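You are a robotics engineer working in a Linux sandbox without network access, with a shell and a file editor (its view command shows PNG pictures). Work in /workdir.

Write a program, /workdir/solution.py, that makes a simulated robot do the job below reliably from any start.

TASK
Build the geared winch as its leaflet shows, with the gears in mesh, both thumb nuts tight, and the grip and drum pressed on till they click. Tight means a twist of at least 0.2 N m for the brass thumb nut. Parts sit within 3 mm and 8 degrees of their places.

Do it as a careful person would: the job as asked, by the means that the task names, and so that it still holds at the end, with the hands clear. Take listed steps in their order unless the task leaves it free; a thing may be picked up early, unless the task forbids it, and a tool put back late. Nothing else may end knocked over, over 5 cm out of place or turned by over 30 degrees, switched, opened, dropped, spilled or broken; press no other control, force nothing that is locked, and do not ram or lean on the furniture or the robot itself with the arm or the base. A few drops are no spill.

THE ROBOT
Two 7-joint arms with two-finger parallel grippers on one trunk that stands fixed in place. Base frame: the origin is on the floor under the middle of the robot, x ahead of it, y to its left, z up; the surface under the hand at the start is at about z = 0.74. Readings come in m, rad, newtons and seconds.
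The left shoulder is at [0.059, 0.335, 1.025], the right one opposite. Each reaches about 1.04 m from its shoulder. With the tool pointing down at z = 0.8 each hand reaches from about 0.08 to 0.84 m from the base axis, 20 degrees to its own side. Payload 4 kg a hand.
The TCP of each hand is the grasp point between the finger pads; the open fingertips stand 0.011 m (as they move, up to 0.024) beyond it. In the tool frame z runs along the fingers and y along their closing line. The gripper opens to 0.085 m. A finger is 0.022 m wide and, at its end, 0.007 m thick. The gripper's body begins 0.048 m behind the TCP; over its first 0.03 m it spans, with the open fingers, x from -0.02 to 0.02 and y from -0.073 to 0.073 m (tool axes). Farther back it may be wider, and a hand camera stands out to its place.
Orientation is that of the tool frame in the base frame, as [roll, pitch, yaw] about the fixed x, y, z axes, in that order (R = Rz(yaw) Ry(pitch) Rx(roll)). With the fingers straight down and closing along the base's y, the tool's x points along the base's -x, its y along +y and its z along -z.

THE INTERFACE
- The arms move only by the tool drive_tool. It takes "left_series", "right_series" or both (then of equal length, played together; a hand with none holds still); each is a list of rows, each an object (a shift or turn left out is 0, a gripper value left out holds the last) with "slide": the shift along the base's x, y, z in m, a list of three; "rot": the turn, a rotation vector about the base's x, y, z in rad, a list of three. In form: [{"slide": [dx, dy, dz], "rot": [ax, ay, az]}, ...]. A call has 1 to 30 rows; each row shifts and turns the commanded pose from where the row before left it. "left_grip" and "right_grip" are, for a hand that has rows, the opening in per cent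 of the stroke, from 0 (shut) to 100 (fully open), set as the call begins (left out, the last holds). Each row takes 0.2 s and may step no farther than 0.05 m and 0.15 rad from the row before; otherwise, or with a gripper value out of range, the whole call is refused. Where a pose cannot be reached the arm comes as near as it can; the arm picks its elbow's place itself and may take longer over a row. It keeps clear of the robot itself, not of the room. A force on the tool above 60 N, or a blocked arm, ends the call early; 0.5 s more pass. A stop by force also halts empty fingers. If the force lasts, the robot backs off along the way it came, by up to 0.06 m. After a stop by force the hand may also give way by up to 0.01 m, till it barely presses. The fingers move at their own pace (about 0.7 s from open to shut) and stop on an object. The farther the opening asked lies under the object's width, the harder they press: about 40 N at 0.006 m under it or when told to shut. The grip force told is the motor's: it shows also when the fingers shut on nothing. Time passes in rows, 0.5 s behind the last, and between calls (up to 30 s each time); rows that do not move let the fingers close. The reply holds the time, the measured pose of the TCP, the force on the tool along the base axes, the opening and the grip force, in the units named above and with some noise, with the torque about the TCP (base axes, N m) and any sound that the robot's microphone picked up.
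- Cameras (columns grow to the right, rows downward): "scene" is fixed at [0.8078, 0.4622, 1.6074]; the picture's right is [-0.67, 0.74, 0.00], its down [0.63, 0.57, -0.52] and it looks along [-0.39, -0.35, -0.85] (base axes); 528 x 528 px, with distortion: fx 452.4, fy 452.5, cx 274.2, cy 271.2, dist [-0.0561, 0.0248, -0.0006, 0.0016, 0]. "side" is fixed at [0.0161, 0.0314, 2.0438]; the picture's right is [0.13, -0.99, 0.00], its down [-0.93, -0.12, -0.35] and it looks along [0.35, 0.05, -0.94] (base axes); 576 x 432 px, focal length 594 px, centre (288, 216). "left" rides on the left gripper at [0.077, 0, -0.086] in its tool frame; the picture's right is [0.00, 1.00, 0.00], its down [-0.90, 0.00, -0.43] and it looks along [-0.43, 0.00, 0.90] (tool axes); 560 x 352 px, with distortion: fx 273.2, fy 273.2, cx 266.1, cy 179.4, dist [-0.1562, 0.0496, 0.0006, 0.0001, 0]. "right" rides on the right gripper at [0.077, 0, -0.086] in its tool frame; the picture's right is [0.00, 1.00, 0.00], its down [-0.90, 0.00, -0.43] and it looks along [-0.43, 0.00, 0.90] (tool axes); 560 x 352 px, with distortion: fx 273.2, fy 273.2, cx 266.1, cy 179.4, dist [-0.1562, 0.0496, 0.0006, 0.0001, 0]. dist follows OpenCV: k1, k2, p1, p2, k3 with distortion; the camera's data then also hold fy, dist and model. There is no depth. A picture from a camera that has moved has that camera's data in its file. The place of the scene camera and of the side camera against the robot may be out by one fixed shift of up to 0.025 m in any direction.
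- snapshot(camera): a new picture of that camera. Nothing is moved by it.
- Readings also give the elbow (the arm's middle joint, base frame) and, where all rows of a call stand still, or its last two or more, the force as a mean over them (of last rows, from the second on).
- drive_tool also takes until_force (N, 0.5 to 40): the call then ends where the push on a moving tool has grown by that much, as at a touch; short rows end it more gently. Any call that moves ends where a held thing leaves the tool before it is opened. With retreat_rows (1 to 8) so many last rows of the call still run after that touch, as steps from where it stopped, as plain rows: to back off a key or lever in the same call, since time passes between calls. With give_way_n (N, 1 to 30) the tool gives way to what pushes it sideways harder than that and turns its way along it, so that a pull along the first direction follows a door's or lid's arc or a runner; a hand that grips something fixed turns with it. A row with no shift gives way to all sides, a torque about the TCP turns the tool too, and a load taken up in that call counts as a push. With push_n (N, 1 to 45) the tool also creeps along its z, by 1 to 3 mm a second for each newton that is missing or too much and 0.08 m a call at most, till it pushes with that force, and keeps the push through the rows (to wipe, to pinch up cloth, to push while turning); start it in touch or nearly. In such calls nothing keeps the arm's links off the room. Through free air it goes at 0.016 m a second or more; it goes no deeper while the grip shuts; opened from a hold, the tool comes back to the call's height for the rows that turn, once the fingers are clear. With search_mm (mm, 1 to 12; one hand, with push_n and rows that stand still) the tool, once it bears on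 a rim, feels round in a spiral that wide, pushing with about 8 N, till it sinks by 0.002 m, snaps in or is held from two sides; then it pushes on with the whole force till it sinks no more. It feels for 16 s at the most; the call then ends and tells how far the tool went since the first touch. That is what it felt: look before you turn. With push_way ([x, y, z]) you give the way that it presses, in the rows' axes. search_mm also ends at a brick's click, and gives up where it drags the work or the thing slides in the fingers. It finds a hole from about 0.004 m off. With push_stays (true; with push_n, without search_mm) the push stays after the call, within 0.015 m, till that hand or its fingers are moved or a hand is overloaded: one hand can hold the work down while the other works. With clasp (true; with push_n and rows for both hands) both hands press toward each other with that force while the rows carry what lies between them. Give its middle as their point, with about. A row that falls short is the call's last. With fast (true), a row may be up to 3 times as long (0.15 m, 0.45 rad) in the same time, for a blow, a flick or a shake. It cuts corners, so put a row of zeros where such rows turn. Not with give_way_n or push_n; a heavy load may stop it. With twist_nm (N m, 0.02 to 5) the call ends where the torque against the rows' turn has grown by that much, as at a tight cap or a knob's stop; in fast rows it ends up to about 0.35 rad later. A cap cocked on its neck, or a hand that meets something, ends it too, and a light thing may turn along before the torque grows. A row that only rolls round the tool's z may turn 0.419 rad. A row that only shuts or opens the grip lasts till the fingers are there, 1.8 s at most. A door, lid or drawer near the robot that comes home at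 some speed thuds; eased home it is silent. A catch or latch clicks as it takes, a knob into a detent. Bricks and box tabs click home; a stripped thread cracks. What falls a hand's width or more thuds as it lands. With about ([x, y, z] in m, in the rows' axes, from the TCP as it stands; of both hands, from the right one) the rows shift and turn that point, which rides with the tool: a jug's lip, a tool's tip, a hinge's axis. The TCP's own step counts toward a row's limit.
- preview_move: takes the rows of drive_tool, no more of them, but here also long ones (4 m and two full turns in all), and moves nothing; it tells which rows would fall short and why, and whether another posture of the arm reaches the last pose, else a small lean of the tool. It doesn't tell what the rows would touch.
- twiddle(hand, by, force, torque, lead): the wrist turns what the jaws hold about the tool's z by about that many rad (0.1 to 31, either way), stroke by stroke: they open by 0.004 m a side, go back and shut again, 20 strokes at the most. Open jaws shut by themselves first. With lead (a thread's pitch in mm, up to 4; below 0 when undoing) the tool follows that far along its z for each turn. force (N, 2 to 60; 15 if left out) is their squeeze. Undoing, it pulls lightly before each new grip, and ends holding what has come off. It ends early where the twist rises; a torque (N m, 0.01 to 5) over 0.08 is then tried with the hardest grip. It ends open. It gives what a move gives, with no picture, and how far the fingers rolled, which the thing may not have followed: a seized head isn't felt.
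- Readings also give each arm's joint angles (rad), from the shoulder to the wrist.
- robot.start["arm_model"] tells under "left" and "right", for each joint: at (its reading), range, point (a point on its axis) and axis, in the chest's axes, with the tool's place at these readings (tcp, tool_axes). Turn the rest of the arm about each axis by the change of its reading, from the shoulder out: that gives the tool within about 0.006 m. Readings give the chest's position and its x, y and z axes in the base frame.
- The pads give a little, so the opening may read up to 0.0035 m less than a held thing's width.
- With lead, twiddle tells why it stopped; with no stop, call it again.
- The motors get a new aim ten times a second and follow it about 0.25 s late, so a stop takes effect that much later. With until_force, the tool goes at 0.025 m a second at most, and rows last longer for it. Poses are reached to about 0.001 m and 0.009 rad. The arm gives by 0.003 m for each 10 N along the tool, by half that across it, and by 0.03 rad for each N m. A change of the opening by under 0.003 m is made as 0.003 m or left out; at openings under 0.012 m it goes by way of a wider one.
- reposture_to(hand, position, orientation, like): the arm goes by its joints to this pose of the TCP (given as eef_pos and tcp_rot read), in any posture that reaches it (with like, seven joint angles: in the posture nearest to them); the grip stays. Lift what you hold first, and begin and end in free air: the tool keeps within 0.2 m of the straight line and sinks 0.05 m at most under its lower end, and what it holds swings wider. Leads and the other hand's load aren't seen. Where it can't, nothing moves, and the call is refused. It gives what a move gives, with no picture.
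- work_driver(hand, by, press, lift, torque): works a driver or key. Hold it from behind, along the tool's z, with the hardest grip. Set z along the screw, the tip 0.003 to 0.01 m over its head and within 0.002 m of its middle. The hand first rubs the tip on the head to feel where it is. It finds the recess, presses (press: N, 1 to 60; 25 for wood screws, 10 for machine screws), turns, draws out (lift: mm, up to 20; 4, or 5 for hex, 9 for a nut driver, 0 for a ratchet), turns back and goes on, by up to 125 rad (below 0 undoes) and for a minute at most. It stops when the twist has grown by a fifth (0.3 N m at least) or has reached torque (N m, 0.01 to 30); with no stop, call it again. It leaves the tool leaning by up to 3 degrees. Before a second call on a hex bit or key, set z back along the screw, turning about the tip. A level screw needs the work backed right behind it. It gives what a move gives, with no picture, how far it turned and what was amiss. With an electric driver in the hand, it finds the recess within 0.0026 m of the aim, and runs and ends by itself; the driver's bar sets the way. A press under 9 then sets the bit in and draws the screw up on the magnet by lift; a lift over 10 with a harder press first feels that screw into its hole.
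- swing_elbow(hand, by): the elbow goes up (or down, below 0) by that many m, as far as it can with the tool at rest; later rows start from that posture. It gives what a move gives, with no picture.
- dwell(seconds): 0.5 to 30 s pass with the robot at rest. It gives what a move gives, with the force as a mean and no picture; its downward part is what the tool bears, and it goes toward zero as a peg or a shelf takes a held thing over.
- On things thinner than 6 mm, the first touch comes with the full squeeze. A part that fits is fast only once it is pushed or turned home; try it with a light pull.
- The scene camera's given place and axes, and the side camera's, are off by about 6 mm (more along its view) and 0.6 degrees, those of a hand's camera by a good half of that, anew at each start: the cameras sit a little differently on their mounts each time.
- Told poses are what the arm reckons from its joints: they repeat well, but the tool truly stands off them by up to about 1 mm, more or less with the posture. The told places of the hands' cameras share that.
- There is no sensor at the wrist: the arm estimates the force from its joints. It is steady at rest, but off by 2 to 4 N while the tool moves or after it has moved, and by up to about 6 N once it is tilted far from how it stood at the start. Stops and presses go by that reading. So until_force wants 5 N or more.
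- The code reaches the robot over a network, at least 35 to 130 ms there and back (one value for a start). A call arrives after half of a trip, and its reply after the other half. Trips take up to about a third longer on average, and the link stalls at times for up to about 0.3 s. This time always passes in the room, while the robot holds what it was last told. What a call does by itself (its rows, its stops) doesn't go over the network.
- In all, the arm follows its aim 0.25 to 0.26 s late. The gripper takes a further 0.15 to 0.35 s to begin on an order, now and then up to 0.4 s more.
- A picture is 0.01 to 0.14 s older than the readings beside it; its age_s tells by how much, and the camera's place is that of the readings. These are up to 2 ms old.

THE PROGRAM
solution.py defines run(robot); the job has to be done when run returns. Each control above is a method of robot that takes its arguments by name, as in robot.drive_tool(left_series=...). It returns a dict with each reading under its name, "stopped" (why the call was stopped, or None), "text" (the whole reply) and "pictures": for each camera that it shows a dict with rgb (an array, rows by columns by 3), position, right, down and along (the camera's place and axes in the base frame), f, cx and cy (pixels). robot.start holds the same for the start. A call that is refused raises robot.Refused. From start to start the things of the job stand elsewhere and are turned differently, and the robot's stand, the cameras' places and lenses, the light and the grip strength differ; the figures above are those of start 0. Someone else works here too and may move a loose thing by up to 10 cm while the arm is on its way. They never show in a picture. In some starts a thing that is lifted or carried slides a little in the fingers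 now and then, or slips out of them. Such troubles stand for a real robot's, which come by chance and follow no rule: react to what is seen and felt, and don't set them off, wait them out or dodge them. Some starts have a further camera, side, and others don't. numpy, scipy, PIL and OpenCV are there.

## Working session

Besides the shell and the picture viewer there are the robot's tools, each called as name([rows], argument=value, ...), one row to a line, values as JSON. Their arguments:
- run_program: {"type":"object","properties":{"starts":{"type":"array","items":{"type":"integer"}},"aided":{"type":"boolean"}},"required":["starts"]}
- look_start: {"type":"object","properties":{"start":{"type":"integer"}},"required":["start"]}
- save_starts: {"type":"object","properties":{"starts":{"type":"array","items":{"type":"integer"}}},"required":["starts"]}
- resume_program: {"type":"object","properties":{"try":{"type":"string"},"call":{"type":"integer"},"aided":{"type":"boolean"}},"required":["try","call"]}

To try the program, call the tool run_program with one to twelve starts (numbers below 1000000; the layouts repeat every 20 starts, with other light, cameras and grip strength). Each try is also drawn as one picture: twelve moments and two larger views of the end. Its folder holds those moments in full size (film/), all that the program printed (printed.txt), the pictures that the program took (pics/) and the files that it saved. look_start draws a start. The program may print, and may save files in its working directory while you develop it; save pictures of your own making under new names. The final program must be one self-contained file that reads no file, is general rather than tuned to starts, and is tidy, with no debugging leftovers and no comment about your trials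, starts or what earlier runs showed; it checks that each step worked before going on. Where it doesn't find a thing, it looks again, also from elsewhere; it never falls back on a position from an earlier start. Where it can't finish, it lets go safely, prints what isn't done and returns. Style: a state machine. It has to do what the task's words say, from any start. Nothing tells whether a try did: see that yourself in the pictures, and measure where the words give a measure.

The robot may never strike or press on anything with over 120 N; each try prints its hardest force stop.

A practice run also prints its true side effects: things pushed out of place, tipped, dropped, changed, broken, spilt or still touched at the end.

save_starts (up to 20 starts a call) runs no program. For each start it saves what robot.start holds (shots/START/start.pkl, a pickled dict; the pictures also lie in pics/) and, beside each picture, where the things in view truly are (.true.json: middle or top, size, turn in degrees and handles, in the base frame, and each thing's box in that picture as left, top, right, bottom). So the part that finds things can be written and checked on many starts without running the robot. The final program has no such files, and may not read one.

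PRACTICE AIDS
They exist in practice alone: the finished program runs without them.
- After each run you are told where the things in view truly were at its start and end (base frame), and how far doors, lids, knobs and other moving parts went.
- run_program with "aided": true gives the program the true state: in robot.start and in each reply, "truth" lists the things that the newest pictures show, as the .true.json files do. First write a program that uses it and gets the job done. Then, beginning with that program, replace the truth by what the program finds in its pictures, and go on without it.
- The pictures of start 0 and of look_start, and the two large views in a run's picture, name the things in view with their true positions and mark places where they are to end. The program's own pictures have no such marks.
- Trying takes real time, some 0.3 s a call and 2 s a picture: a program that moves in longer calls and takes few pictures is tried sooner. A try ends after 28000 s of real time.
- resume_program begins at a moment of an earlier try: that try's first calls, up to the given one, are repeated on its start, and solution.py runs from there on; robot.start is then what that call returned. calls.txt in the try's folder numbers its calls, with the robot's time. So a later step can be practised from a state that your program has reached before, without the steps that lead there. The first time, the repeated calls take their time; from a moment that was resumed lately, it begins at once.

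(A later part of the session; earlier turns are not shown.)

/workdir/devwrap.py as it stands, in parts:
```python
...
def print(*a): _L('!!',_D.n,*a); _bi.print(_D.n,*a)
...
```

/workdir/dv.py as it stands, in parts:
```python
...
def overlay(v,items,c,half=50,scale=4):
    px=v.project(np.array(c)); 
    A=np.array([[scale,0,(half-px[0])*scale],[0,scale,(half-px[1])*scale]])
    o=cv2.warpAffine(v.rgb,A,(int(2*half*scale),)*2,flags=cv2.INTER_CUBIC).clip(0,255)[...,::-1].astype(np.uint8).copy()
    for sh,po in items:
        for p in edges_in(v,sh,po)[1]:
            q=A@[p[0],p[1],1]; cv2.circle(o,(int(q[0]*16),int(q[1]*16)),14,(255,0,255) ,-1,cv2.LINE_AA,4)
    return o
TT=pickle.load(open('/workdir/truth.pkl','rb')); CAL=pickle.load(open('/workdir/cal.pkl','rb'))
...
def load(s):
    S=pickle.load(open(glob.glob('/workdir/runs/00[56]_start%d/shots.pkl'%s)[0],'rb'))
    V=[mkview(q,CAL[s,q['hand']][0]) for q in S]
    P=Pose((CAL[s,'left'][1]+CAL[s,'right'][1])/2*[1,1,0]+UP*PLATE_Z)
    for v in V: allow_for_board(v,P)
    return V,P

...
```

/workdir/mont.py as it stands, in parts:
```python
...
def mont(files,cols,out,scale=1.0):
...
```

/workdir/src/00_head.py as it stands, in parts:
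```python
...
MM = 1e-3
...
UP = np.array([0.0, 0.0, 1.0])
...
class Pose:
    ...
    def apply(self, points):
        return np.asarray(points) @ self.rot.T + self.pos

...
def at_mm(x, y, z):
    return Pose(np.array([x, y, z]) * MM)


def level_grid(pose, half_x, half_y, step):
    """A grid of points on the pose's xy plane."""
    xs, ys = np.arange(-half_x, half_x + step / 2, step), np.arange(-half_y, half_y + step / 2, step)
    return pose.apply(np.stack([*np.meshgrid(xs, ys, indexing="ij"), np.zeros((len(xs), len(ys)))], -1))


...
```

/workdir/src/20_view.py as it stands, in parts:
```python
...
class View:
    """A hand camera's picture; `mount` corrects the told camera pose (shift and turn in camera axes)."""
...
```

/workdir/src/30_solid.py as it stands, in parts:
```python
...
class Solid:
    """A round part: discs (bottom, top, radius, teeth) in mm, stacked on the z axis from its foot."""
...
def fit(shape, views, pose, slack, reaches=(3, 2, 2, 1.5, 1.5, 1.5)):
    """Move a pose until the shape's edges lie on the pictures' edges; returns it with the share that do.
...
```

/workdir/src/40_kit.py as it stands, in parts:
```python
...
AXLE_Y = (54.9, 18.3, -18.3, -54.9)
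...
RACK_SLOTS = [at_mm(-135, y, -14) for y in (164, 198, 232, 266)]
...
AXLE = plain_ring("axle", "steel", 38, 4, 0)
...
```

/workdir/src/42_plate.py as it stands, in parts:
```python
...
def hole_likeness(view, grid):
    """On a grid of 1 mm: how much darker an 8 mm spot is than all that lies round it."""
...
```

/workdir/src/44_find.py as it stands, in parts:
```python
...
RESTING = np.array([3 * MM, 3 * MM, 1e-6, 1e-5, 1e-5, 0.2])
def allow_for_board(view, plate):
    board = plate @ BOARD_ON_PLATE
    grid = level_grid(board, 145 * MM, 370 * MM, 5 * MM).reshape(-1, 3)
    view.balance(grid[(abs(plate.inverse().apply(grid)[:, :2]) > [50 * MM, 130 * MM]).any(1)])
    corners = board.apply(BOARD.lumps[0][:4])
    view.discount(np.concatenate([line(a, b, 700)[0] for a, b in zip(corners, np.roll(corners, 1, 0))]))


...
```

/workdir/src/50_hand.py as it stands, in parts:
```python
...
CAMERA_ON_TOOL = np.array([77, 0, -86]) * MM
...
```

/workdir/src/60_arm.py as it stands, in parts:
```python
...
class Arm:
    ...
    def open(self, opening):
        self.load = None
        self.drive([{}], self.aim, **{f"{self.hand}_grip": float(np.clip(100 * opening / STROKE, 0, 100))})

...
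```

```bash
cd /workdir; cat mont.py; cat >> dv.py <<'EOF'
def shots(run):
    S=[]
    for f in sorted(glob.glob('/workdir/runs/%s/shots[0-9]*.pkl'%run)): S+=pickle.load(open(f,'rb'))
    for s in S:
        if s['pic']['rgb'].ndim<3: s['pic']['rgb']=cv2.imdecode(s['pic']['rgb'],1)
    return S
def sview(s,tool=False):
    R=Rotation.from_euler('xyz',s['rot']).as_matrix(); T=Pose(s['pos'],R)
    v=View(s['pic'],s['mount'],T.apply(CAMERA_ON_TOOL),T if tool else Pose()); v.shot=s; v.tool=T
    if not tool: allow_for_board(v,Pose(*s['plate']))
    return v
EOF
cat > t_b.py <<'EOF'
from dv import *
ims=[]
for run in ['012_start9','012_start16','012_start15']:
    S=shots(run)
    I=[s for s in S if s['tag'].startswith('inspect')][:2]
    for s in I:
        v=sview(s); P=Pose(*s['aplate'])@at_mm(0,AXLE_Y[0],-11)
        ims.append(overlay(v,[],P.apply(UP*.025),60,3)); ims.append(overlay(v,[(AXLE.shape,P)],P.apply(UP*.025),60,3))
mont(ims,4)
EOF
python t_b.py
```

```text
import sys,cv2,numpy as np
def mont(files,cols,out,scale=1.0):
    ims=[cv2.imread(f) if isinstance(f,str) else f for f in files]
    ims=[i for i in ims if i is not None]
    ims=[cv2.resize(i,None,fx=scale,fy=scale,interpolation=cv2.INTER_CUBIC if scale>1 else cv2.INTER_AREA) for i in ims]
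    h=max(i.shape[0] for i in ims);w=max(i.shape[1] for i in ims)
    rows=(len(ims)+cols-1)//cols
    M=np.zeros((rows*h,cols*w,3),np.uint8)
    for k,i in enumerate(ims): M[k//cols*h:k//cols*h+i.shape[0],k%cols*w:k%cols*w+i.shape[1]]=i
    cv2.imwrite(out,M)
if __name__=='__main__':
    mont(sys.argv[4:],int(sys.argv[2]),sys.argv[1],float(sys.argv[3]))Traceback (most recent call last):
  File "/workdir/t_b.py", line 9, in <module>
    mont(ims,4)
    ~~~~^^^^^^^
TypeError: mont() missing 1 required positional argument: 'out'
```

```bash
cd /workdir; sed -i "s/^def mont(files,cols,out,/def mont(files,cols,out='\/workdir\/v\/a.png',/" mont.py; python t_b.py
```

```text
(no output)
```

View /workdir/v/a.png

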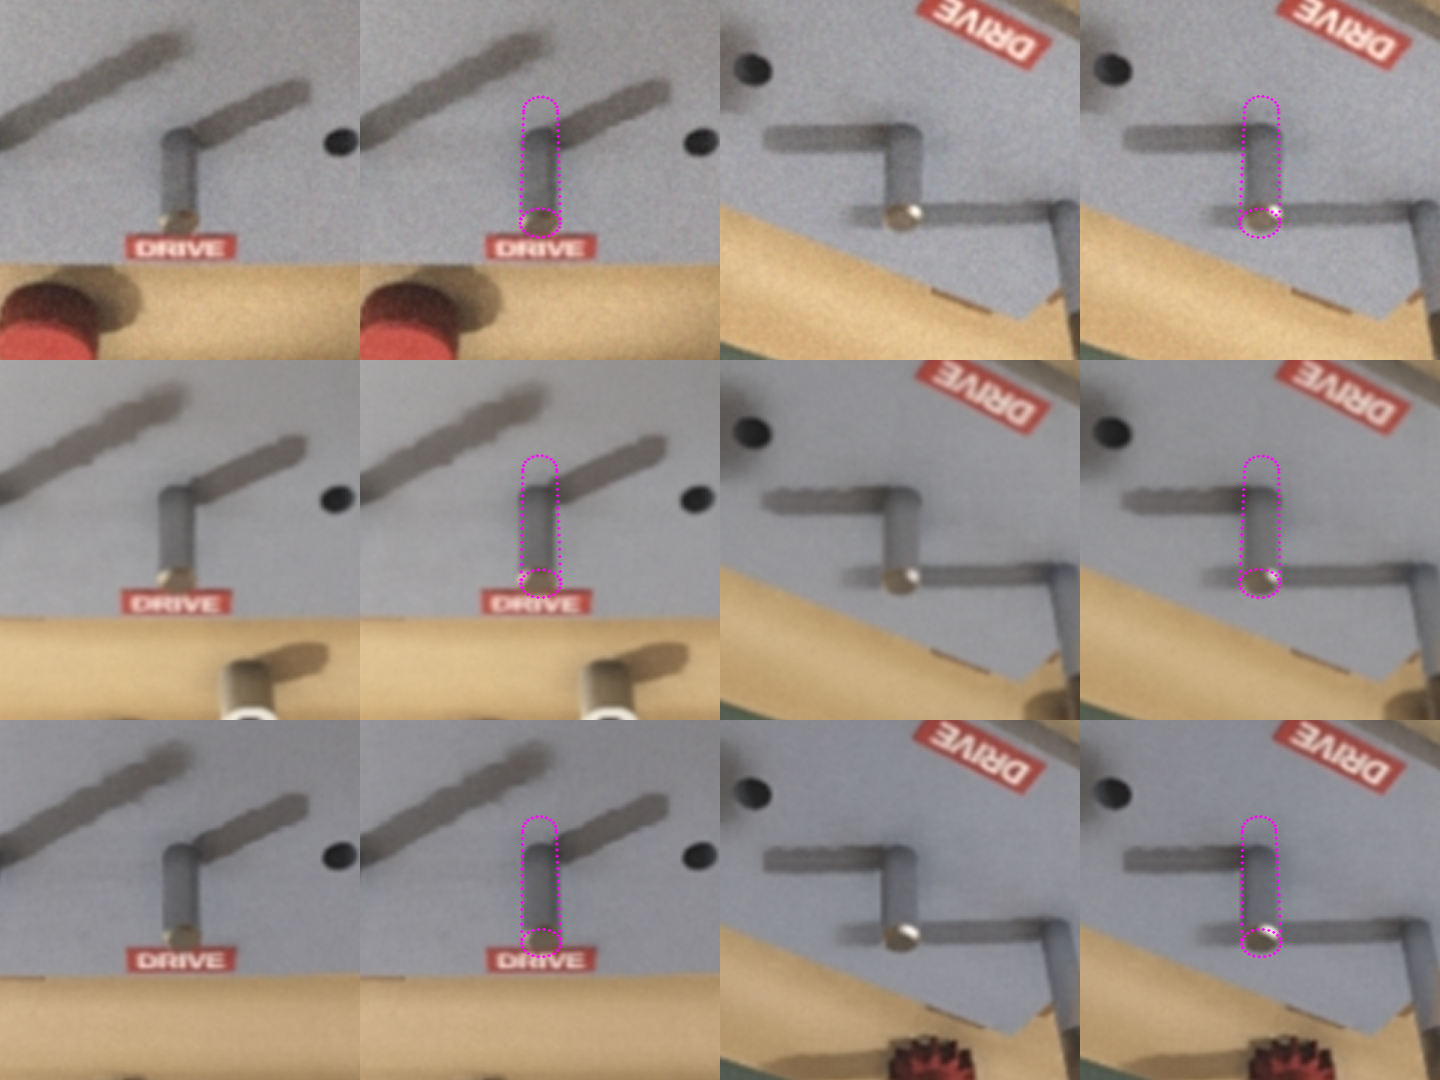

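```bash
cd /workdir; for d in runs/012_*; do echo $d $(grep -o 'real[0-9]*' $d/log.txt | tail -1) $(stat -c %y $d/log.txt | cut -c12-19); grep -E 'identify|find_in_hand|calibrate|lower end' $d/log.txt | head -5 | cut -c1-170; done; grep -h -E 'left the|REFUSED|heard' runs/012_*/log.txt | cut -c1-220 | head -20
```

```text
runs/012_start0 real491 02:08:42
    calibrate 0.1s 7 views [ 0.1  0.2 -6.3  3.4 -0.9  9. ] [543.6 114.6 763.7] hd -7.8 rms 0.12
    calibrate 0.1s 7 views [-2.1 -1.3 -2.4  4.2  2.6 -7.5] [543.7 115.3 763.3] hd -0.2 rms 0.16
    identify 0.1s axle 2 views 0.50 [409.1 278.7 768. ] tilt 0 hd -0.0 err [-0.9 -0.3  0. ] tilt 0
    find_in_hand 0.0s 0.37 d [-0.2  0.   0. ] [ 0. -0. -0.] | was [544.  169.4 837.7] tilt 0 hd -0.6 err [-1.   0.4 -0.3] tilt 0
    lower end [-0.1 -0.1  0. ] drop 0
runs/012_start1 real423 02:07:49
    calibrate 0.1s 7 views [ 5.2  2.2 -2.9  4.9 -1.5 -1.7] [494.8  15.9 762.6] hd 1.3 rms 0.08
    calibrate 0.1s 7 views [ 0.5  2.5 -4.  -3.   4.3 -1.3] [494.6  15.  762.9] hd -0.7 rms 0.13
    identify 0.1s axle 2 views 0.50 [359.5 180.3 768. ] tilt 0 hd -0.0 err [-0.5  1.3  0. ] tilt 0
    find_in_hand 0.0s 0.24 d [0.1 0.  0. ] [ 0.  0. -0.] | was [494.6  70.6 836.4] tilt 0 hd 179.9 err [-0.4 -0.4  0.4] tilt 0
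    lower end [ 0.3 -1.   0. ] drop 0
runs/012_start10 real331 02:05:48
    calibrate 0.1s 7 views [-1.9  1.8 -1.9  1.3 11.2  4.3] [545.  -85.2 764.5] hd -0.2 rms 0.21
    calibrate 0.2s 7 views [ 0.3  0.7 -5.9 -4.3  1.9 -1.7] [545.8 -84.4 762.5] hd -0.2 rms 0.13
    identify 0.1s axle 2 views 0.54 [410.1  78.6 768. ] tilt 0 hd -0.0 err [ 0.1 -0.4 -0. ] tilt 0
    find_in_hand 0.0s 0.36 d [-0.1  0.1  0. ] [ 0. -0. -0.] | was [545.1 -30.4 838.2] tilt 0 hd -0.1 err [ 0.1 -0.4  0.2] tilt 0
    lower end [-0.2 -0.1  0. ] drop 0
runs/012_start11 real391 02:06:52
    calibrate 0.1s 7 views [ 2.6 -1.9  0.1  2.9 -3.2 -1.1] [445.  -84.5 763.1] hd 0.8 rms 0.12
    calibrate 0.1s 7 views [-2.1 -5.   3.8 -3.6 -0.7 -2.6] [445.4 -84.6 761.5] hd -1.4 rms 0.17
    identify 0.1s axle 2 views 0.51 [309.7  80.1 768. ] tilt 0 hd -0.1 err [-0.3  1.1  0. ] tilt 0
    find_in_hand 0.0s 0.23 d [-0.5 -0.  -0. ] [0. 0. 0.] | was [444.9 -29.8 837.6] tilt 0 hd -179.9 err [-0.1 -0.8 -0.4] tilt 0
    lower end [-0.1 -0.2  0. ] drop 0
runs/012_start12 real349 02:06:20
    calibrate 0.1s 7 views [-0.2  1.2  4.4 -4.1  6.   2.3] [595.3 -84.9 763.1] hd -1.5 rms 0.22
    calibrate 0.1s 7 views [ 3.4 -1.5 -2.3 -9.5 -1.1  4.1] [594.1 -84.6 764.4] hd 2.2 rms 0.14
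    identify 0.1s axle 2 views 0.33 [459.1  79.5 768. ] tilt 0 hd 0.1 err [-0.9  0.5  0. ] tilt 0
    find_in_hand 0.0s 0.25 d [-0.1  0.   0. ] [-0.  0.  0.] | was [595.1 -29.6 837. ] tilt 0 hd 0.1 err [0.1 0.4 0. ] tilt 0
    lower end [-0.1  0.5  0. ] drop 0
runs/012_start15 real504 02:08:51
    calibrate 0.1s 7 views [-2.5 -3.   1.6 -1.5  4.5  1.8] [545.1  15.1 763.5] hd 0.2 rms 0.21
    calibrate 0.1s 7 views [-0.1 -1.8 -1.4 -2.1  0.4 -5.8] [545.4  14.9 762.9] hd -0.7 rms 0.20
    identify 0.1s axle 2 views 0.49 [410.3 179.8 768. ] tilt 0 hd -0.0 err [0.3 0.8 0. ] tilt 0
    find_in_hand 0.0s 0.22 d [ 0.3 -0.1  0. ] [-0. -0.  0.] | was [545.1  70.2 837.4] tilt 0 hd -179.7 err [ 0.1 -0.8  0.4] tilt 0
    lower end [ 0.2 -0.5  0. ] drop 0
runs/012_start16 real1239 02:21:08
    calibrate 0.1s 7 views [ 0.8 -3.   3.8  3.6  1.8  1.1] [445.   14.8 762.5] hd -0.8 rms 0.18
    calibrate 0.1s 7 views [ 1.   0.3 -0.8 -2.2  0.3  3.8] [444.9  15.4 762.9] hd 1.4 rms 0.18
    identify 0.1s axle 2 views 0.44 [310.2 180.3 768. ] tilt 0 hd 0.1 err [ 0.2  1.3 -0. ] tilt 0
    find_in_hand 0.0s 0.25 d [ 0.3 -0.1  0. ] [-0. -0.  0.] | was [444.9  69.4 836.4] tilt 0 hd 0.1 err [-0.1  1.4  0.4] tilt 0
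    lower end [0.4 2.7 0. ] drop 0
runs/012_start17 real774 02:13:49
    calibrate 0.1s 7 views [-1.2  4.   3.6 -9.5  1.7  7.1] [495.6 115.4 763.1] hd -0.3 rms 0.18
    calibrate 0.1s 7 views [-0.7  0.9  3.4 -1.4  8.3  1.8] [494.8 115.9 763. ] hd 0.5 rms 0.14
    identify 0.1s axle 2 views 0.49 [361.  280.1 768. ] tilt 0 hd 0.0 err [1.  1.1 0. ] tilt 0
    find_in_hand 0.0s 0.25 d [ 0.1 -0.   0. ] [-0.  0.  0.] | was [495.3 170.4 836.8] tilt 0 hd 0.2 err [ 0.3  1.4 -0.2] tilt 0
    lower end [0.6 0.9 0. ] drop 0
runs/012_start2 real399 02:07:30
    calibrate 0.1s 7 views [ 2.4  3.4  6.2 -1.4 -2.8  8.6] [644.8 -34.6 762.9] hd -1.3 rms 0.07
    calibrate 0.2s 7 views [-2.3  2.3  5.1 -1.4 -3.6  2.4] [645.2 -34.4 762.8] hd -3.2 rms 0.13
    identify 0.1s axle 2 views 0.40 [509.9 130.1 768. ] tilt 0 hd -0.2 err [-0.1  1.1  0. ] tilt 0
    find_in_hand 0.0s 0.27 d [-0.3  0.   0. ] [ 0.  0. -0.] | was [645.2  19.9 836.9] tilt 0 hd 0.2 err [ 0.2  0.9 -0.1] tilt 0
    lower end [0.7 0.3 0. ] drop 0
runs/012_start4 real701 02:12:13
    calibrate 0.1s 7 views [-1.9 -3.2  4.1 -5.1 -4.8 -0.3] [645.5  65.3 762.7] hd 1.7 rms 0.13
    calibrate 0.1s 7 views [ 3.3  2.   0.9 -2.1 -0.9  7.5] [645.   65.8 763.6] hd 0.4 rms 0.20
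    identify 0.1s axle 2 views 0.52 [510.5 230.1 768. ] tilt 0 hd 0.0 err [ 0.5  1.1 -0. ] tilt 0
    find_in_hand 0.0s 0.26 d [-0.3 -0.1  0. ] [-0.  0.  0.] | was [645.7 120.3 836.5] tilt 0 hd 180.0 err [-0.3 -1.7 -0.5] tilt 0
    lower end [-0.6 -1.3  0. ] drop 0
runs/012_start6 real626 02:11:11
    calibrate 0.2s 7 views [-1.4 -0.8  1.2 -5.4  4.6 -4.4] [595.1  64.9 763.3] hd -1.7 rms 0.10
    calibrate 0.1s 7 views [ 3.7 -1.3  2.4 -5.7  1.8 -0.8] [595.3  65.7 763. ] hd 1.1 rms 0.20
    identify 0.1s axle 2 views 0.49 [460.7 229.8 768. ] tilt 0 hd 0.1 err [0.7 0.8 0. ] tilt 0
    find_in_hand 0.0s 0.27 d [-0. -0.  0.] [-0. -0.  0.] | was [594.7 119.7 837.4] tilt 0 hd 0.1 err [-0.3  0.7  0.4] tilt 0
    lower end [-0.8  0.5  0. ] drop 0
runs/012_start9 real316 02:05:36
    calibrate 0.1s 7 views [ 1.4 -0.2  4.5  0.7 -7.   3.6] [495.1 -85.  762.6] hd -2.6 rms 0.11
    calibrate 0.1s 7 views [ 1.2 -0.9 -6.4 -0.2  2.1 -1.4] [494.9 -85.6 761.7] hd -2.4 rms 0.29
    identify 0.1s axle 2 views 0.51 [360.3  79.8 768. ] tilt 0 hd -0.1 err [0.3 0.8 0. ] tilt 0
    find_in_hand 0.0s 0.26 d [0.4 0.  0. ] [ 0. -0.  0.] | was [495.3 -30.2 836.6] tilt 0 hd 0.1 err [ 0.3  0.8 -0.4] tilt 0
    lower end [-0.5  0.8  0. ] drop 0
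```

```bash
cd /workdir; cat > t_b.py <<'EOF'
from dv import *
ims=[]
STUB=Solid([(13,38,4,0)])
for run in ['012_start9','012_start16','012_start12','012_start15']:
    S=shots(run)
    I=[s for s in S if s['tag'].startswith('locate')]
    I=I[:2] if run!='012_start15' else I[2:4]
    for s in I:
        v=sview(s); T=[t for t in s['truth'] if 'axle' in t['name'] and t['centre'][2]<.769]; t=min(T,key=lambda t:t['centre'][1])
        P=Pose(np.array(t['centre'])-UP*.019)
        ims.append(overlay(v,[],P.apply(UP*.02),60,3)); ims.append(overlay(v,[(STUB,P)],P.apply(UP*.02),60,3))
mont(ims,4)
EOF
python t_b.py
```

```text
(no output)
```

View /workdir/v/a.png

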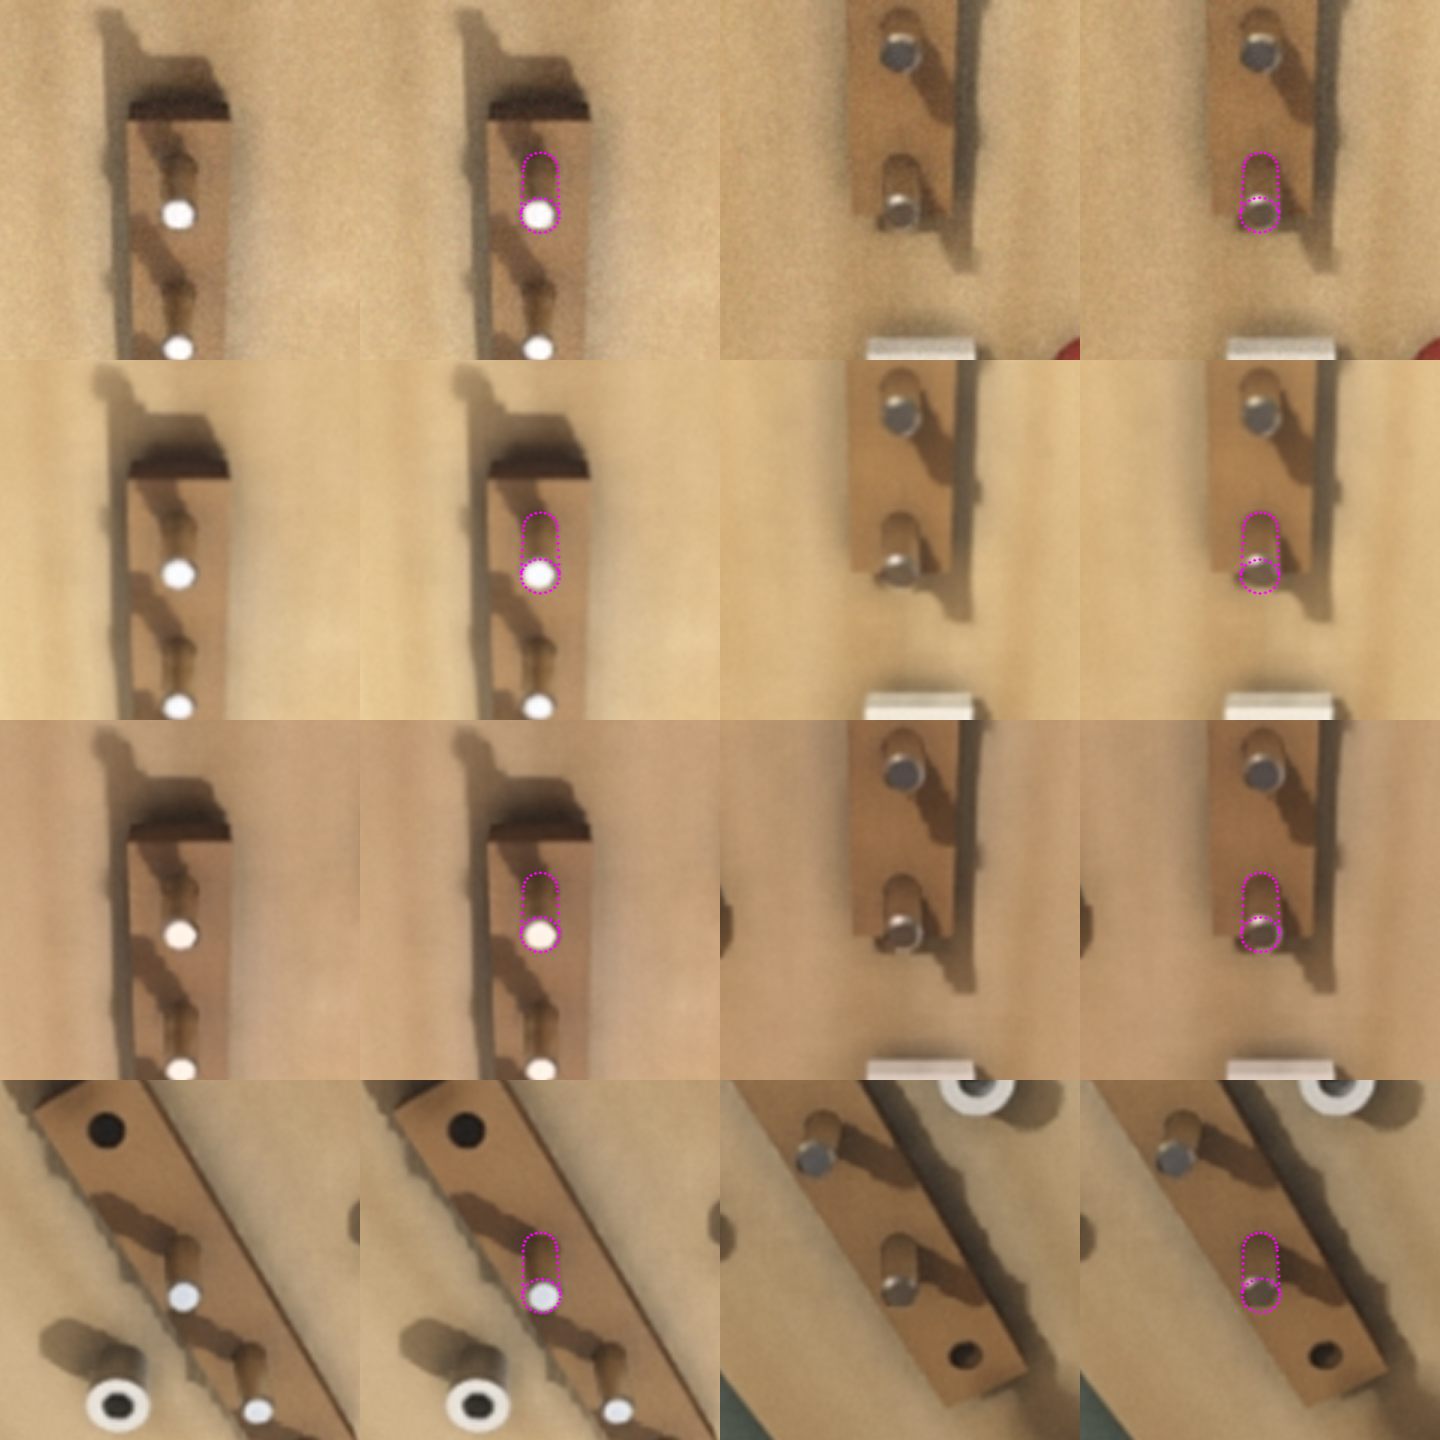

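```bash
cd /workdir; cat > t_b.py <<'EOF'
from dv import *
import itertools
models={'full':AXLE.shape,'stub':Solid([(13,38,4,0)]),'cham':Solid([(13,37.2,4,0),(37.2,38,3.3,0)]),'cham2':Solid([(13,37,4,0),(37,38,3.4,0)])}
E={k:[] for k in models}; dark={'full':[],'empty':[],'pfull':[],'pempty':[]}
def darkness(views,p):
    return [hole_likeness(v,level_grid(Pose(p),12*MM,12*MM,MM))[9:16,9:16].max() for v in views]
for run in sorted(glob.glob('runs/01[12]_*')):
    S=shots(run[5:])
    for tag,g in itertools.groupby(S,key=lambda s:s['tag']):
        g=list(g)
        if not tag.endswith('axle') or len(g)!=2: continue
        V=[sview(s) for s in g]; plate=Pose(*g[0]['plate']); T=[np.array(t['centre']) for s in g for t in s['truth'] if 'axle' in t['name']]
        if tag.startswith('locate'):
            aim=np.mean([v.tool.apply(UP*.09) for v in V],0)
            for k,slot in enumerate(RACK_SLOTS):
                P=plate@slot
                if np.linalg.norm((P.pos-aim)[:2])>.04: continue
                t=[t for t in T if np.linalg.norm((t-P.pos)[:2])<.005]
                dark['full' if t else 'empty'].append(darkness(V,P.pos+UP*.013))
                if t and np.linalg.norm((P.pos-aim)[:2])<.01:
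                    for n,m in models.items():
                        p,sc=fit(m,V,P,RESTING); E[n].append([*((p.pos-t[0])[:2]*1e3),sc])
                    E.setdefault('prior',[]).append([*((P.pos-t[0])[:2]*1e3),0])
        if tag.startswith('inspect'):
            k=int(tag.split()[1])
            for j in (k,k+1):
                if j>3: continue
                p=Pose(*g[0]['aplate']).apply([0,AXLE_Y[j]*MM,0]); t=[t for t in T if np.linalg.norm((t-p)[:2])<.005]
                dark['pfull' if t else 'pempty'].append(darkness(V,p))
for n,e in E.items(): e=np.array(e); print(n,len(e),'mean',e.mean(0),'sd',e.std(0),'min',e.min(0),'max',e.max(0))
for n,d in dark.items():
    d=np.array(d); print(n,len(d),'min',np.sort(d.min(1)).round(2),'\n   mean',np.sort(d.mean(1)).round(2))
EOF
python t_b.py
```

```text
full 19 mean [0.123 0.761 0.313] sd [0.569 0.534 0.037] min [-0.931 -0.438  0.212] max [1.    1.329 0.365]
stub 19 mean [0.076 0.476 0.412] sd [0.627 0.59  0.046] min [-1.674 -0.793  0.314] max [0.908 1.277 0.516]
cham 19 mean [0.017 0.254 0.448] sd [0.535 0.382 0.037] min [-1.309 -0.682  0.345] max [0.768 0.949 0.492]
cham2 19 mean [0.014 0.304 0.432] sd [0.592 0.398 0.037] min [-1.531 -0.502  0.326] max [0.874 0.827 0.475]
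prior 19 mean [0.147 0.296 0.   ] sd [0.54  0.285 0.   ] min [-1.342 -0.067  0.   ] max [1.037 0.916 0.   ]
full 38 min [-0.21 -0.21 -0.13 -0.1  -0.09 -0.08 -0.08 -0.08 -0.08 -0.07 -0.06 -0.06 -0.05 -0.04 -0.04 -0.04 -0.04 -0.03 -0.02 -0.02 -0.02 -0.02 -0.02 -0.02 -0.01 -0.01 -0.   -0.    0.    0.    0.    0.01  0.01
  0.01  0.02  0.03  0.03  0.03] 
   mean [-0.07 -0.05 -0.03 -0.   -0.    0.01  0.01  0.01  0.01  0.01  0.01  0.01  0.02  0.02  0.02  0.02  0.02  0.03  0.03  0.03  0.03  0.03  0.03  0.04  0.04  0.04  0.04  0.04  0.04  0.04  0.04  0.04  0.05
  0.05  0.05  0.05  0.05  0.05]
empty 2 min [0.43 0.45] 
   mean [0.47 0.49]
pfull 19 min [-0.1   0.    0.02  0.05  0.05  0.07  0.07  0.07  0.08  0.11  0.11  0.12  0.13  0.13  0.13  0.14  0.14  0.15  0.15] 
   mean [-0.04  0.03  0.04  0.06  0.08  0.08  0.08  0.09  0.09  0.11  0.12  0.13  0.14  0.14  0.15  0.15  0.15  0.15  0.15]
pempty 19 min [0.32 0.36 0.37 0.37 0.38 0.4  0.4  0.4  0.4  0.4  0.41 0.41 0.41 0.41 0.42 0.43 0.43 0.44 0.44] 
   mean [0.45 0.46 0.47 0.47 0.48 0.49 0.49 0.5  0.5  0.5  0.5  0.5  0.51 0.51 0.51 0.51 0.52 0.52 0.52]
```

```bash
cd /workdir; grep -n -B6 -A14 'left the' runs/011_start7/log.txt | cut -c1-230 | head -50; grep -h find_in_hand runs/011_start*/log.txt | sed 's/.*| was//' | cut -c1-100; cat mock.py; cat ed.py
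```

```text
140-382 LOCATE 10 pillar t936 cpu61
141-    pinpoint 0.7s pillar 0.98 [600.1 275.1 763.5] tilt 0 hd 0.0 err [0.1 0.1 0.5] tilt 0
142-    identify 0.7s pillar 2 views 0.98 
143-    plan 1.0s left lean 0 tip [0. 0. 3.] open 30 cost 0.00 tooltilt 0
144-   392 drive l t967 [599.9 275.4 776.3] F [-1.4 -0.7  2.9] w29.0 until=8 
145-   393 drive l t968 [600.1 275.3 776.6] F [-1.2 -0.7  3.2] w17.5 left_=0 
146:   395 repos l t976 [539.4 126.9 851.3] F [1.  0.  1.7] w0.0 stopped (left hand): the held thing left the tool; the commanded pose is now the measured one
147:!! 395 CARRY: the part has left the fingers
148-395 RECOVER 10 pillar t976 cpu63
149-397 SURVEY 10 pillar t978 cpu63
150-    find_leaflet 0.4s [666.9 -29.8 740. ] -3
151-    likeliest 0.0s pillar [588. 325.]; pillar [516. 144.]; thumb  [478. 111.]; thumb  [595. 204.]; red gr [302. -89.]; drum [417. -17.] of 6
152-423 LOCATE 10 pillar t1030 cpu69
153-    pinpoint 0.8s pillar 0.99 [517.  144.2 757.7] tilt 90 hd 4.2 err [ 0.   0.2 -0.3] tilt 90
154-    identify 0.8s pillar 2 views 0.99 
155-    pinpoint 1.5s pillar 0.99 [516.8 144.3 757.7] tilt 90 hd 4.2 err [-0.2  0.3 -0.3] tilt 90
156-    identify 1.5s pillar 4 views 0.99 
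157-    plan 1.6s left lean 60 tip [ 0.  0. 15.] open 30 cost 3.37 tooltilt 30
158-   439 drive l t1093 [528.1 138.6 777.4] F [ 0.1 -0.7  2.6] w29.7 until=8 
159-   440 drive l t1094 [528.1 138.6 777.5] F [ 0.  -0.6  2.9] w18.2 left_=0 
160-   444 reposture_to REFUSED it found no way there; nothing moved
161-    find_in_hand 0.0s 0.23 d [ 0.   0.1 -0. ] [ 0. -0.  0.] | was [495.2  65.8 840.5] tilt 0 hd 90.2 err [ 0.2 -0.2  0.5] tilt 180
 [543.9 169.5 837. ] tilt 0 hd -0.3 err [-1.1  0.5  0. ] tilt 0
 [543.8 132.6 837. ] tilt 0 hd -0.1 err [-1.2  0.6  0. ] tilt 0
 [543.8  96.4 836.6] tilt 0 hd 0.1 err [-1.2  0.4 -0.4] tilt 0
 [543.4  60.2 836.9] tilt 0 hd 0.1 err [-0.6  0.2 -0.1] tilt 0
 [543.7  96.2 824.2] tilt 0 hd -0.2 err [-1.3  0.2  0.2] tilt 0
 [543.8  60.  829. ] tilt 0 hd 179.9 err [-1.2  0.   0. ] tilt 0
 [445.3  70.1 837.3] tilt 0 hd -0.0 err [0.3 1.1 0.3] tilt 0
 [444.9  32.7 837.4] tilt 0 hd -0.3 err [-0.1  0.7  0.4] tilt 0
 [444.8  -3.6 837.3] tilt 0 hd 0.2 err [-0.2  0.4  0.3] tilt 0
 [444.9 -39.9 837.1] tilt 0 hd 0.0 err [-0.1  0.1  0.1] tilt 0
 [445.   -3.7 829.4] tilt 0 hd 90.0 err [ 1.  -0.7  0.4] tilt 179
 [494.7  20.1 836.9] tilt 0 hd 179.9 err [-0.3 -0.9 -0.1] tilt 0
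 [495.2 -15.9 836.9] tilt 0 hd -179.8 err [ 0.2 -0.9 -0.1] tilt 0
 [494.8 -53.1 837.2] tilt 0 hd -179.6 err [-0.2 -0.1  0.2] tilt 0
 [495.6 -89.6 837.1] tilt 0 hd -179.7 err [-0.4 -0.6  0.1] tilt 0
 [494.7 -53.4 824.6] tilt 0 hd -105.0 err [-0.3 -0.4  0.6] tilt 0
 [495.3 -89.1 829.4] tilt 0 hd -180.0 err [-0.7 -0.1  0.4] tilt 3
 [494.4  20.8 840.6] tilt 0 hd 0.2 err [-0.6  0.8 -0.4] tilt 0
 [494.6 -15.4 838.5] tilt 0 hd 14.9 err [-0.4  0.6 -0.5] tilt 0
 [495.1 -52.1 823.8] tilt 0 hd 7.9 err [-0.9  0.9 -0.2] tilt 0
 [494.8 -89.1 831.4] tilt 0 hd -78.7 err [-0.2  0.9 -0.6] tilt 0
 [495.2  65.8 840.5] tilt 0 hd 90.2 err [ 0.2 -0.2  0.5] tilt 180
 [ 495.1 -134.5  840.7] tilt 0 hd -0.1 err [ 0.1 -0.5 -0.3] tilt 0
 [494.8 -34.6 836.3] tilt 0 hd 179.9 err [-0.2  0.4  0.3] tilt 0
 [494.9  65.  832.6] tilt 0 hd 0.1 err [-0.1 -0.  -0.4] tilt 0
 [ 495.3 -134.9  832.4] tilt 0 hd 0.1 err [ 0.3  0.1 -0.6] tilt 0
 [494.7  20.9 836.6] tilt 0 hd -14.8 err [-0.3  0.9 -0.4] tilt 0
 [495.1 -89.1 838.9] tilt 0 hd -119.7 
# offline dry run: ideal robot, perception replaced by truth. python mock.py layouts...
exec(open('/workdir/dv.py').read())
import time
class Refused(Exception): pass
class Mock:
    Refused=Refused
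    def __init__(s,n):
        s.start=pickle.load(open('/workdir/shots/%d/start.pkl'%n,'rb')); s.r=dict(s.start); s.r['stopped']=None; s.r['text']=''; s.t=0; s.calls=Counter()
        s.k={h:Kinematics(s.start['arm_model'][h],np.array(s.start['chest position'])) for h in HANDS}
    def pose(s,h): return Pose(s.r[h+'_eef_pos'],Rotation.from_euler('xyz',s.r[h+'_tcp_rot']).as_matrix())
    def put(s,h,p):
        s.r[h+'_eef_pos']=p.pos; s.r[h+'_tcp_rot']=Rotation.from_matrix(p.rot).as_euler('xyz'); j=s.k[h].solve(p,0)
        if j is not None: s.r[h+'_joint angles']=j
        return dict(s.r)
    def reposture_to(s,hand,position,orientation,like):
        s.t+=0.7+abs(np.array(like)-s.r[hand+'_joint angles']).max()*2.9; s.calls['r']+=1
        return s.put(hand,Pose(position,Rotation.from_euler('xyz',orientation).as_matrix()))
    def drive_tool(s,**k):
        h='left' if 'left_series' in k else 'right'; p=s.pose(h); s.t+=0.5+0.2*len(k[h+'_series']); s.calls['d']+=1; assert len(k[h+'_series'])<=30
        for r in k[h+'_series']:
            assert np.linalg.norm(r.get('slide',0))<=0.05 and np.linalg.norm(r.get('rot',0))<=0.419
            p=Pose(p.pos+r.get('slide',0),turn(r.get('rot',[0,0,0]))@p.rot)
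        if h+'_grip' in k: s.r[h+'_opening']=k[h+'_grip']/100*0.085 or (s.B.part.kind.waist.width*MM if s.B.step not in s.B.room.built else 0)
        r=s.put(h,p); r['text']='heard: snap' if 'push_n' in k else ''; return r
    def twiddle(s,**k): r=dict(s.r); r['stopped']='torque'; r['text']='fingers rolled: 0.0'; return r
    def snapshot(s,camera): s.calls['s']+=1; return s.start
def true_parts(n,P):
    out=[]
    for t in TT[n]:
        k=KN.get(t['name'])
        if k and k is not AXLE:
            c=np.array(t['centre']); rel=(P@BOARD_ON_PLATE).inverse().apply(c)[:2]; i=np.argmax(abs(rel)-BOARD.half); o=np.zeros(3); o[i]=np.sign(rel[i])
            rot=turn(np.cross(UP,o)*(t['tilt']%180)*DEG); out.append(Part(k,Pose(c-rot[:,2]*k.shape.height/2,rot)))
    spots=Room([]); spots.plate=P; spots.loose=out+[Part(BRIDGE,P@BRIDGE_REST)]
    return out+[Part(DRUM,spots.resting_places(DRUM,P.pos)[0].pose)]
for n in map(int,sys.argv[1:]):
    b=[t for t in TT[n] if t['name']=='winch bridge'][0]['centre']; P=Pose([b[0]+0.13,b[1],PLATE_Z]); parts=true_parts(n,P)
    find_plate=lambda v:P; calibrate=lambda v,p:(np.zeros(6),P,0.1 if len(v)>=6 else 9); sightings=lambda *a:[]
    find_leaflet=lambda v,p:(P@at_mm(172,0,-23)); likeliest=lambda k,s:parts; identify=lambda r,*a:(1,r.pose); allow_for_board=lambda *a:0
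    find_on_peg=lambda st,v,seat:(1 if len(v)==2 else 0,seat.shifted(UP*(st.home-st.rest)*MM*B.fastened)); find_in_hand=lambda l,v:(1,l.pose)
    m=Mock(n); B=m.B=Builder(m); t0=time.time(); notes=[]
    _c=Builder.choose_grasp
    def cg(s):
        t=time.time(); a,g=_c(s); tool=g.tool
        if g.cost>1.3 or time.time()-t>3: notes.append('%s %s c%.1f lean%.0f tilt%.0f %.0fs'%(s.part.kind.name[:7],a.hand[0],g.cost,np.arccos(abs(tool.axis@s.part.pose.axis))/DEG,180-tool.tilt/DEG,time.time()-t))
        return a,g
    SETBACKS_PER_STEP=1
    _t=Builder.travel
    def tv(s,goal):
        try: _t(s,goal)
        except Setback:
            a=s.arm; f=lambda p:(p.pos,p.axis,a.joints_for(p),clearance(s.room.in_the_way(a),p.apply(a.points),0.1))
            print('  from',*f(a.aim),'\n  to',*f(goal)); raise
    Builder.travel=tv; Builder.choose_grasp=cg; B.run(); Builder.choose_grasp=_c; Builder.travel=_t
    print(n,'t%.0f'%m.t,dict(m.calls),'%.0fs'%(time.time()-t0),notes,flush=True)
def sub(p,a,b):
    p='/workdir/'+p; s=open(p).read(); assert s.count(a)==1,(p,a,s.count(a)); open(p,'w').write(s.replace(a,b))
def between(p,a,b,new):
    p='/workdir/'+p; s=open(p).read(); assert s.count(a)==1,(p,a,s.count(a)); i=s.index(a); j=s.index(b,i+len(a)) if b else len(s); open(p,'w').write(s[:i]+new+s[j:])
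H,A,R,M,F,K,C='src/50_hand.py','src/60_arm.py','src/70_room.py','src/80_machine.py','src/44_find.py','src/40_kit.py','src/46_check.py'
```

```bash
cd /workdir; cat > t_b.py <<'EOF'
from dv import *
for run,lay in (('012_start2',2),('012_start4',4),('011_start7',7),('012_start0',0)):
    S=shots(run); T0=TT[lay]; out=[]
    for s in S[::max(1,len(S)//22)]:
        d=[]
        for t in s['truth'] or []:
            c=np.array(t['centre']); m=[c-u['centre'] for u in T0 if u['name']==t['name'] and np.linalg.norm(c-u['centre'])<.005]
            d+=m
        if d: out.append('%d %s%s:%s'%(s['n'],s['tag'][:3],s['hand'][0],(np.mean(d,0)*1e3).round(1)))
    print(run,' '.join(out))
print(S[20]['truth'][0])
EOF
python t_b.py
```

```text
012_start2 6 call:[0. 0. 0.] 9 call:[0. 0. 0.] 12 call:[0. 0. 0.] 16 call:[0. 0. 0.] 20 call:[0. 0. 0.] 24 call:[0. 0. 0.] 28 call:[0. 0. 0.] 34 calr:[0. 0. 0.] 37 calr:[0. 0. 0.] 40 calr:[0. 0. 0.] 44 calr:[0. 0. 0.] 48 calr:[0. 0. 0.] 52 calr:[0. 0. 0.] 56 calr:[0. 0. 0.] 59 surr:[0. 0. 0.] 62 surr:[0. 0. 0.] 66 surr:[0. 0. 0.] 69 surr:[0. 0. 0.] 75 surl:[0. 0. 0.] 78 surl:[0. 0. 0.] 82 surl:[0. 0. 0.] 85 surl:[0. 0. 0.] 88 locl:[0. 0. 0.] 92 locl:[0. 0. 0.] 100 carl:[0. 0. 0.] 110 insl:[0. 0. 0.] 114 insl:[0. 0. 0.] 124 carl:[0. 0. 0.] 132 carl:[-1.1  0.   0. ] 137 carl:[-1.1  0.   0. ] 142 carl:[-1.1  0.   0. ] 147 carl:[-1.1  0.   0. ] 152 carl:[-1.1  0.   0. ] 157 carl:[-1.1  0.   0. ] 162 carl:[-1.1  0.   0. ] 167 carl:[-1.1  0.   0. ] 172 carl:[-1.1  0.   0. ]
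012_start4 6 call:[0. 0. 0.] 12 call:[0. 0. 0.] 20 call:[0. 0. 0.] 28 call:[0. 0. 0.] 37 calr:[0. 0. 0.] 43 calr:[0. 0. 0.] 51 calr:[0. 0. 0.] 58 surr:[0. 0. 0.] 65 surr:[0. 0. 0.] 74 surl:[0. 0. 0.] 81 surl:[0. 0. 0.] 87 locl:[0. 0. 0.] 100 carl:[0. 0. 0.] 114 insl:[0. 0. 0.] 129 carl:[0. 0. 0.] 139 carl:[0. 0. 0.] 154 locl:[0. 0. 0.] 166 carl:[0. 0. 0.] 180 insl:[0. 0. 0.] 187 locl:[0. 0. 0.] 207 insl:[0. 0. 0.] 221 carl:[0. 0. 0.] 231 carl:[0. 0. 0.] 244 carl:[-0.3  0.2  0. ] 254 carl:[-0.3  0.2  0. ] 267 carl:[-0.7  0.2  0. ]
011_start7 
012_start0 6 call:[0. 0. 0.] 9 call:[0. 0. 0.] 12 call:[0. 0. 0.] 16 call:[0. 0. 0.] 20 call:[0. 0. 0.] 24 call:[0. 0. 0.] 28 call:[0. 0. 0.] 34 calr:[0. 0. 0.] 37 calr:[0. 0. 0.] 40 calr:[0. 0. 0.] 44 calr:[0. 0. 0.] 48 calr:[0. 0. 0.] 52 calr:[0. 0. 0.] 56 calr:[0. 0. 0.] 59 surr:[0. 0. 0.] 62 surr:[0. 0. 0.] 66 surr:[0. 0. 0.] 69 surr:[0. 0. 0.] 75 surl:[0. 0. 0.] 78 surl:[0. 0. 0.] 82 surl:[0. 0. 0.] 85 surl:[0. 0. 0.] 88 locl:[0. 0. 0.] 92 locl:[0. 0. 0.] 100 carl:[0. 0. 0.] 109 insl:[0. 0. 0.] 113 insl:[0. 0. 0.] 123 carl:[0. 0. 0.] 128 carl:[0. 0. 0.] 138 locl:[-0.8  0.1  0. ] 142 locl:[-0.8  0.1  0. ] 150 carl:[-0.8  0.1  0. ] 160 insl:[-0.8  0.1  0. ] 164 insl:[-0.8  0.1  0. ] 174 carl:[-0.8  0.1  0. ] 179 carl:[-0.8  0.1  0. ] 184 carl:[-0.8  0.1  0. ] 189 carl:[-0.8  0.1  0. ] 194 carl:[-0.8  0.1  0. ] 199 carl:[-0.8  0.1  0. ] 204 carl:[-0.8  0.1  0. ] 209 carl:[-0.8  0.1  0. ]
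{'name': 'steel axle', 'centre': [0.41, 0.381, 0.768], 'size': [0.008, 0.008, 0.038], 'yaw': -90.0, 'tilt': 0, 'foot_top_z': [0.749, 0.787]}
```

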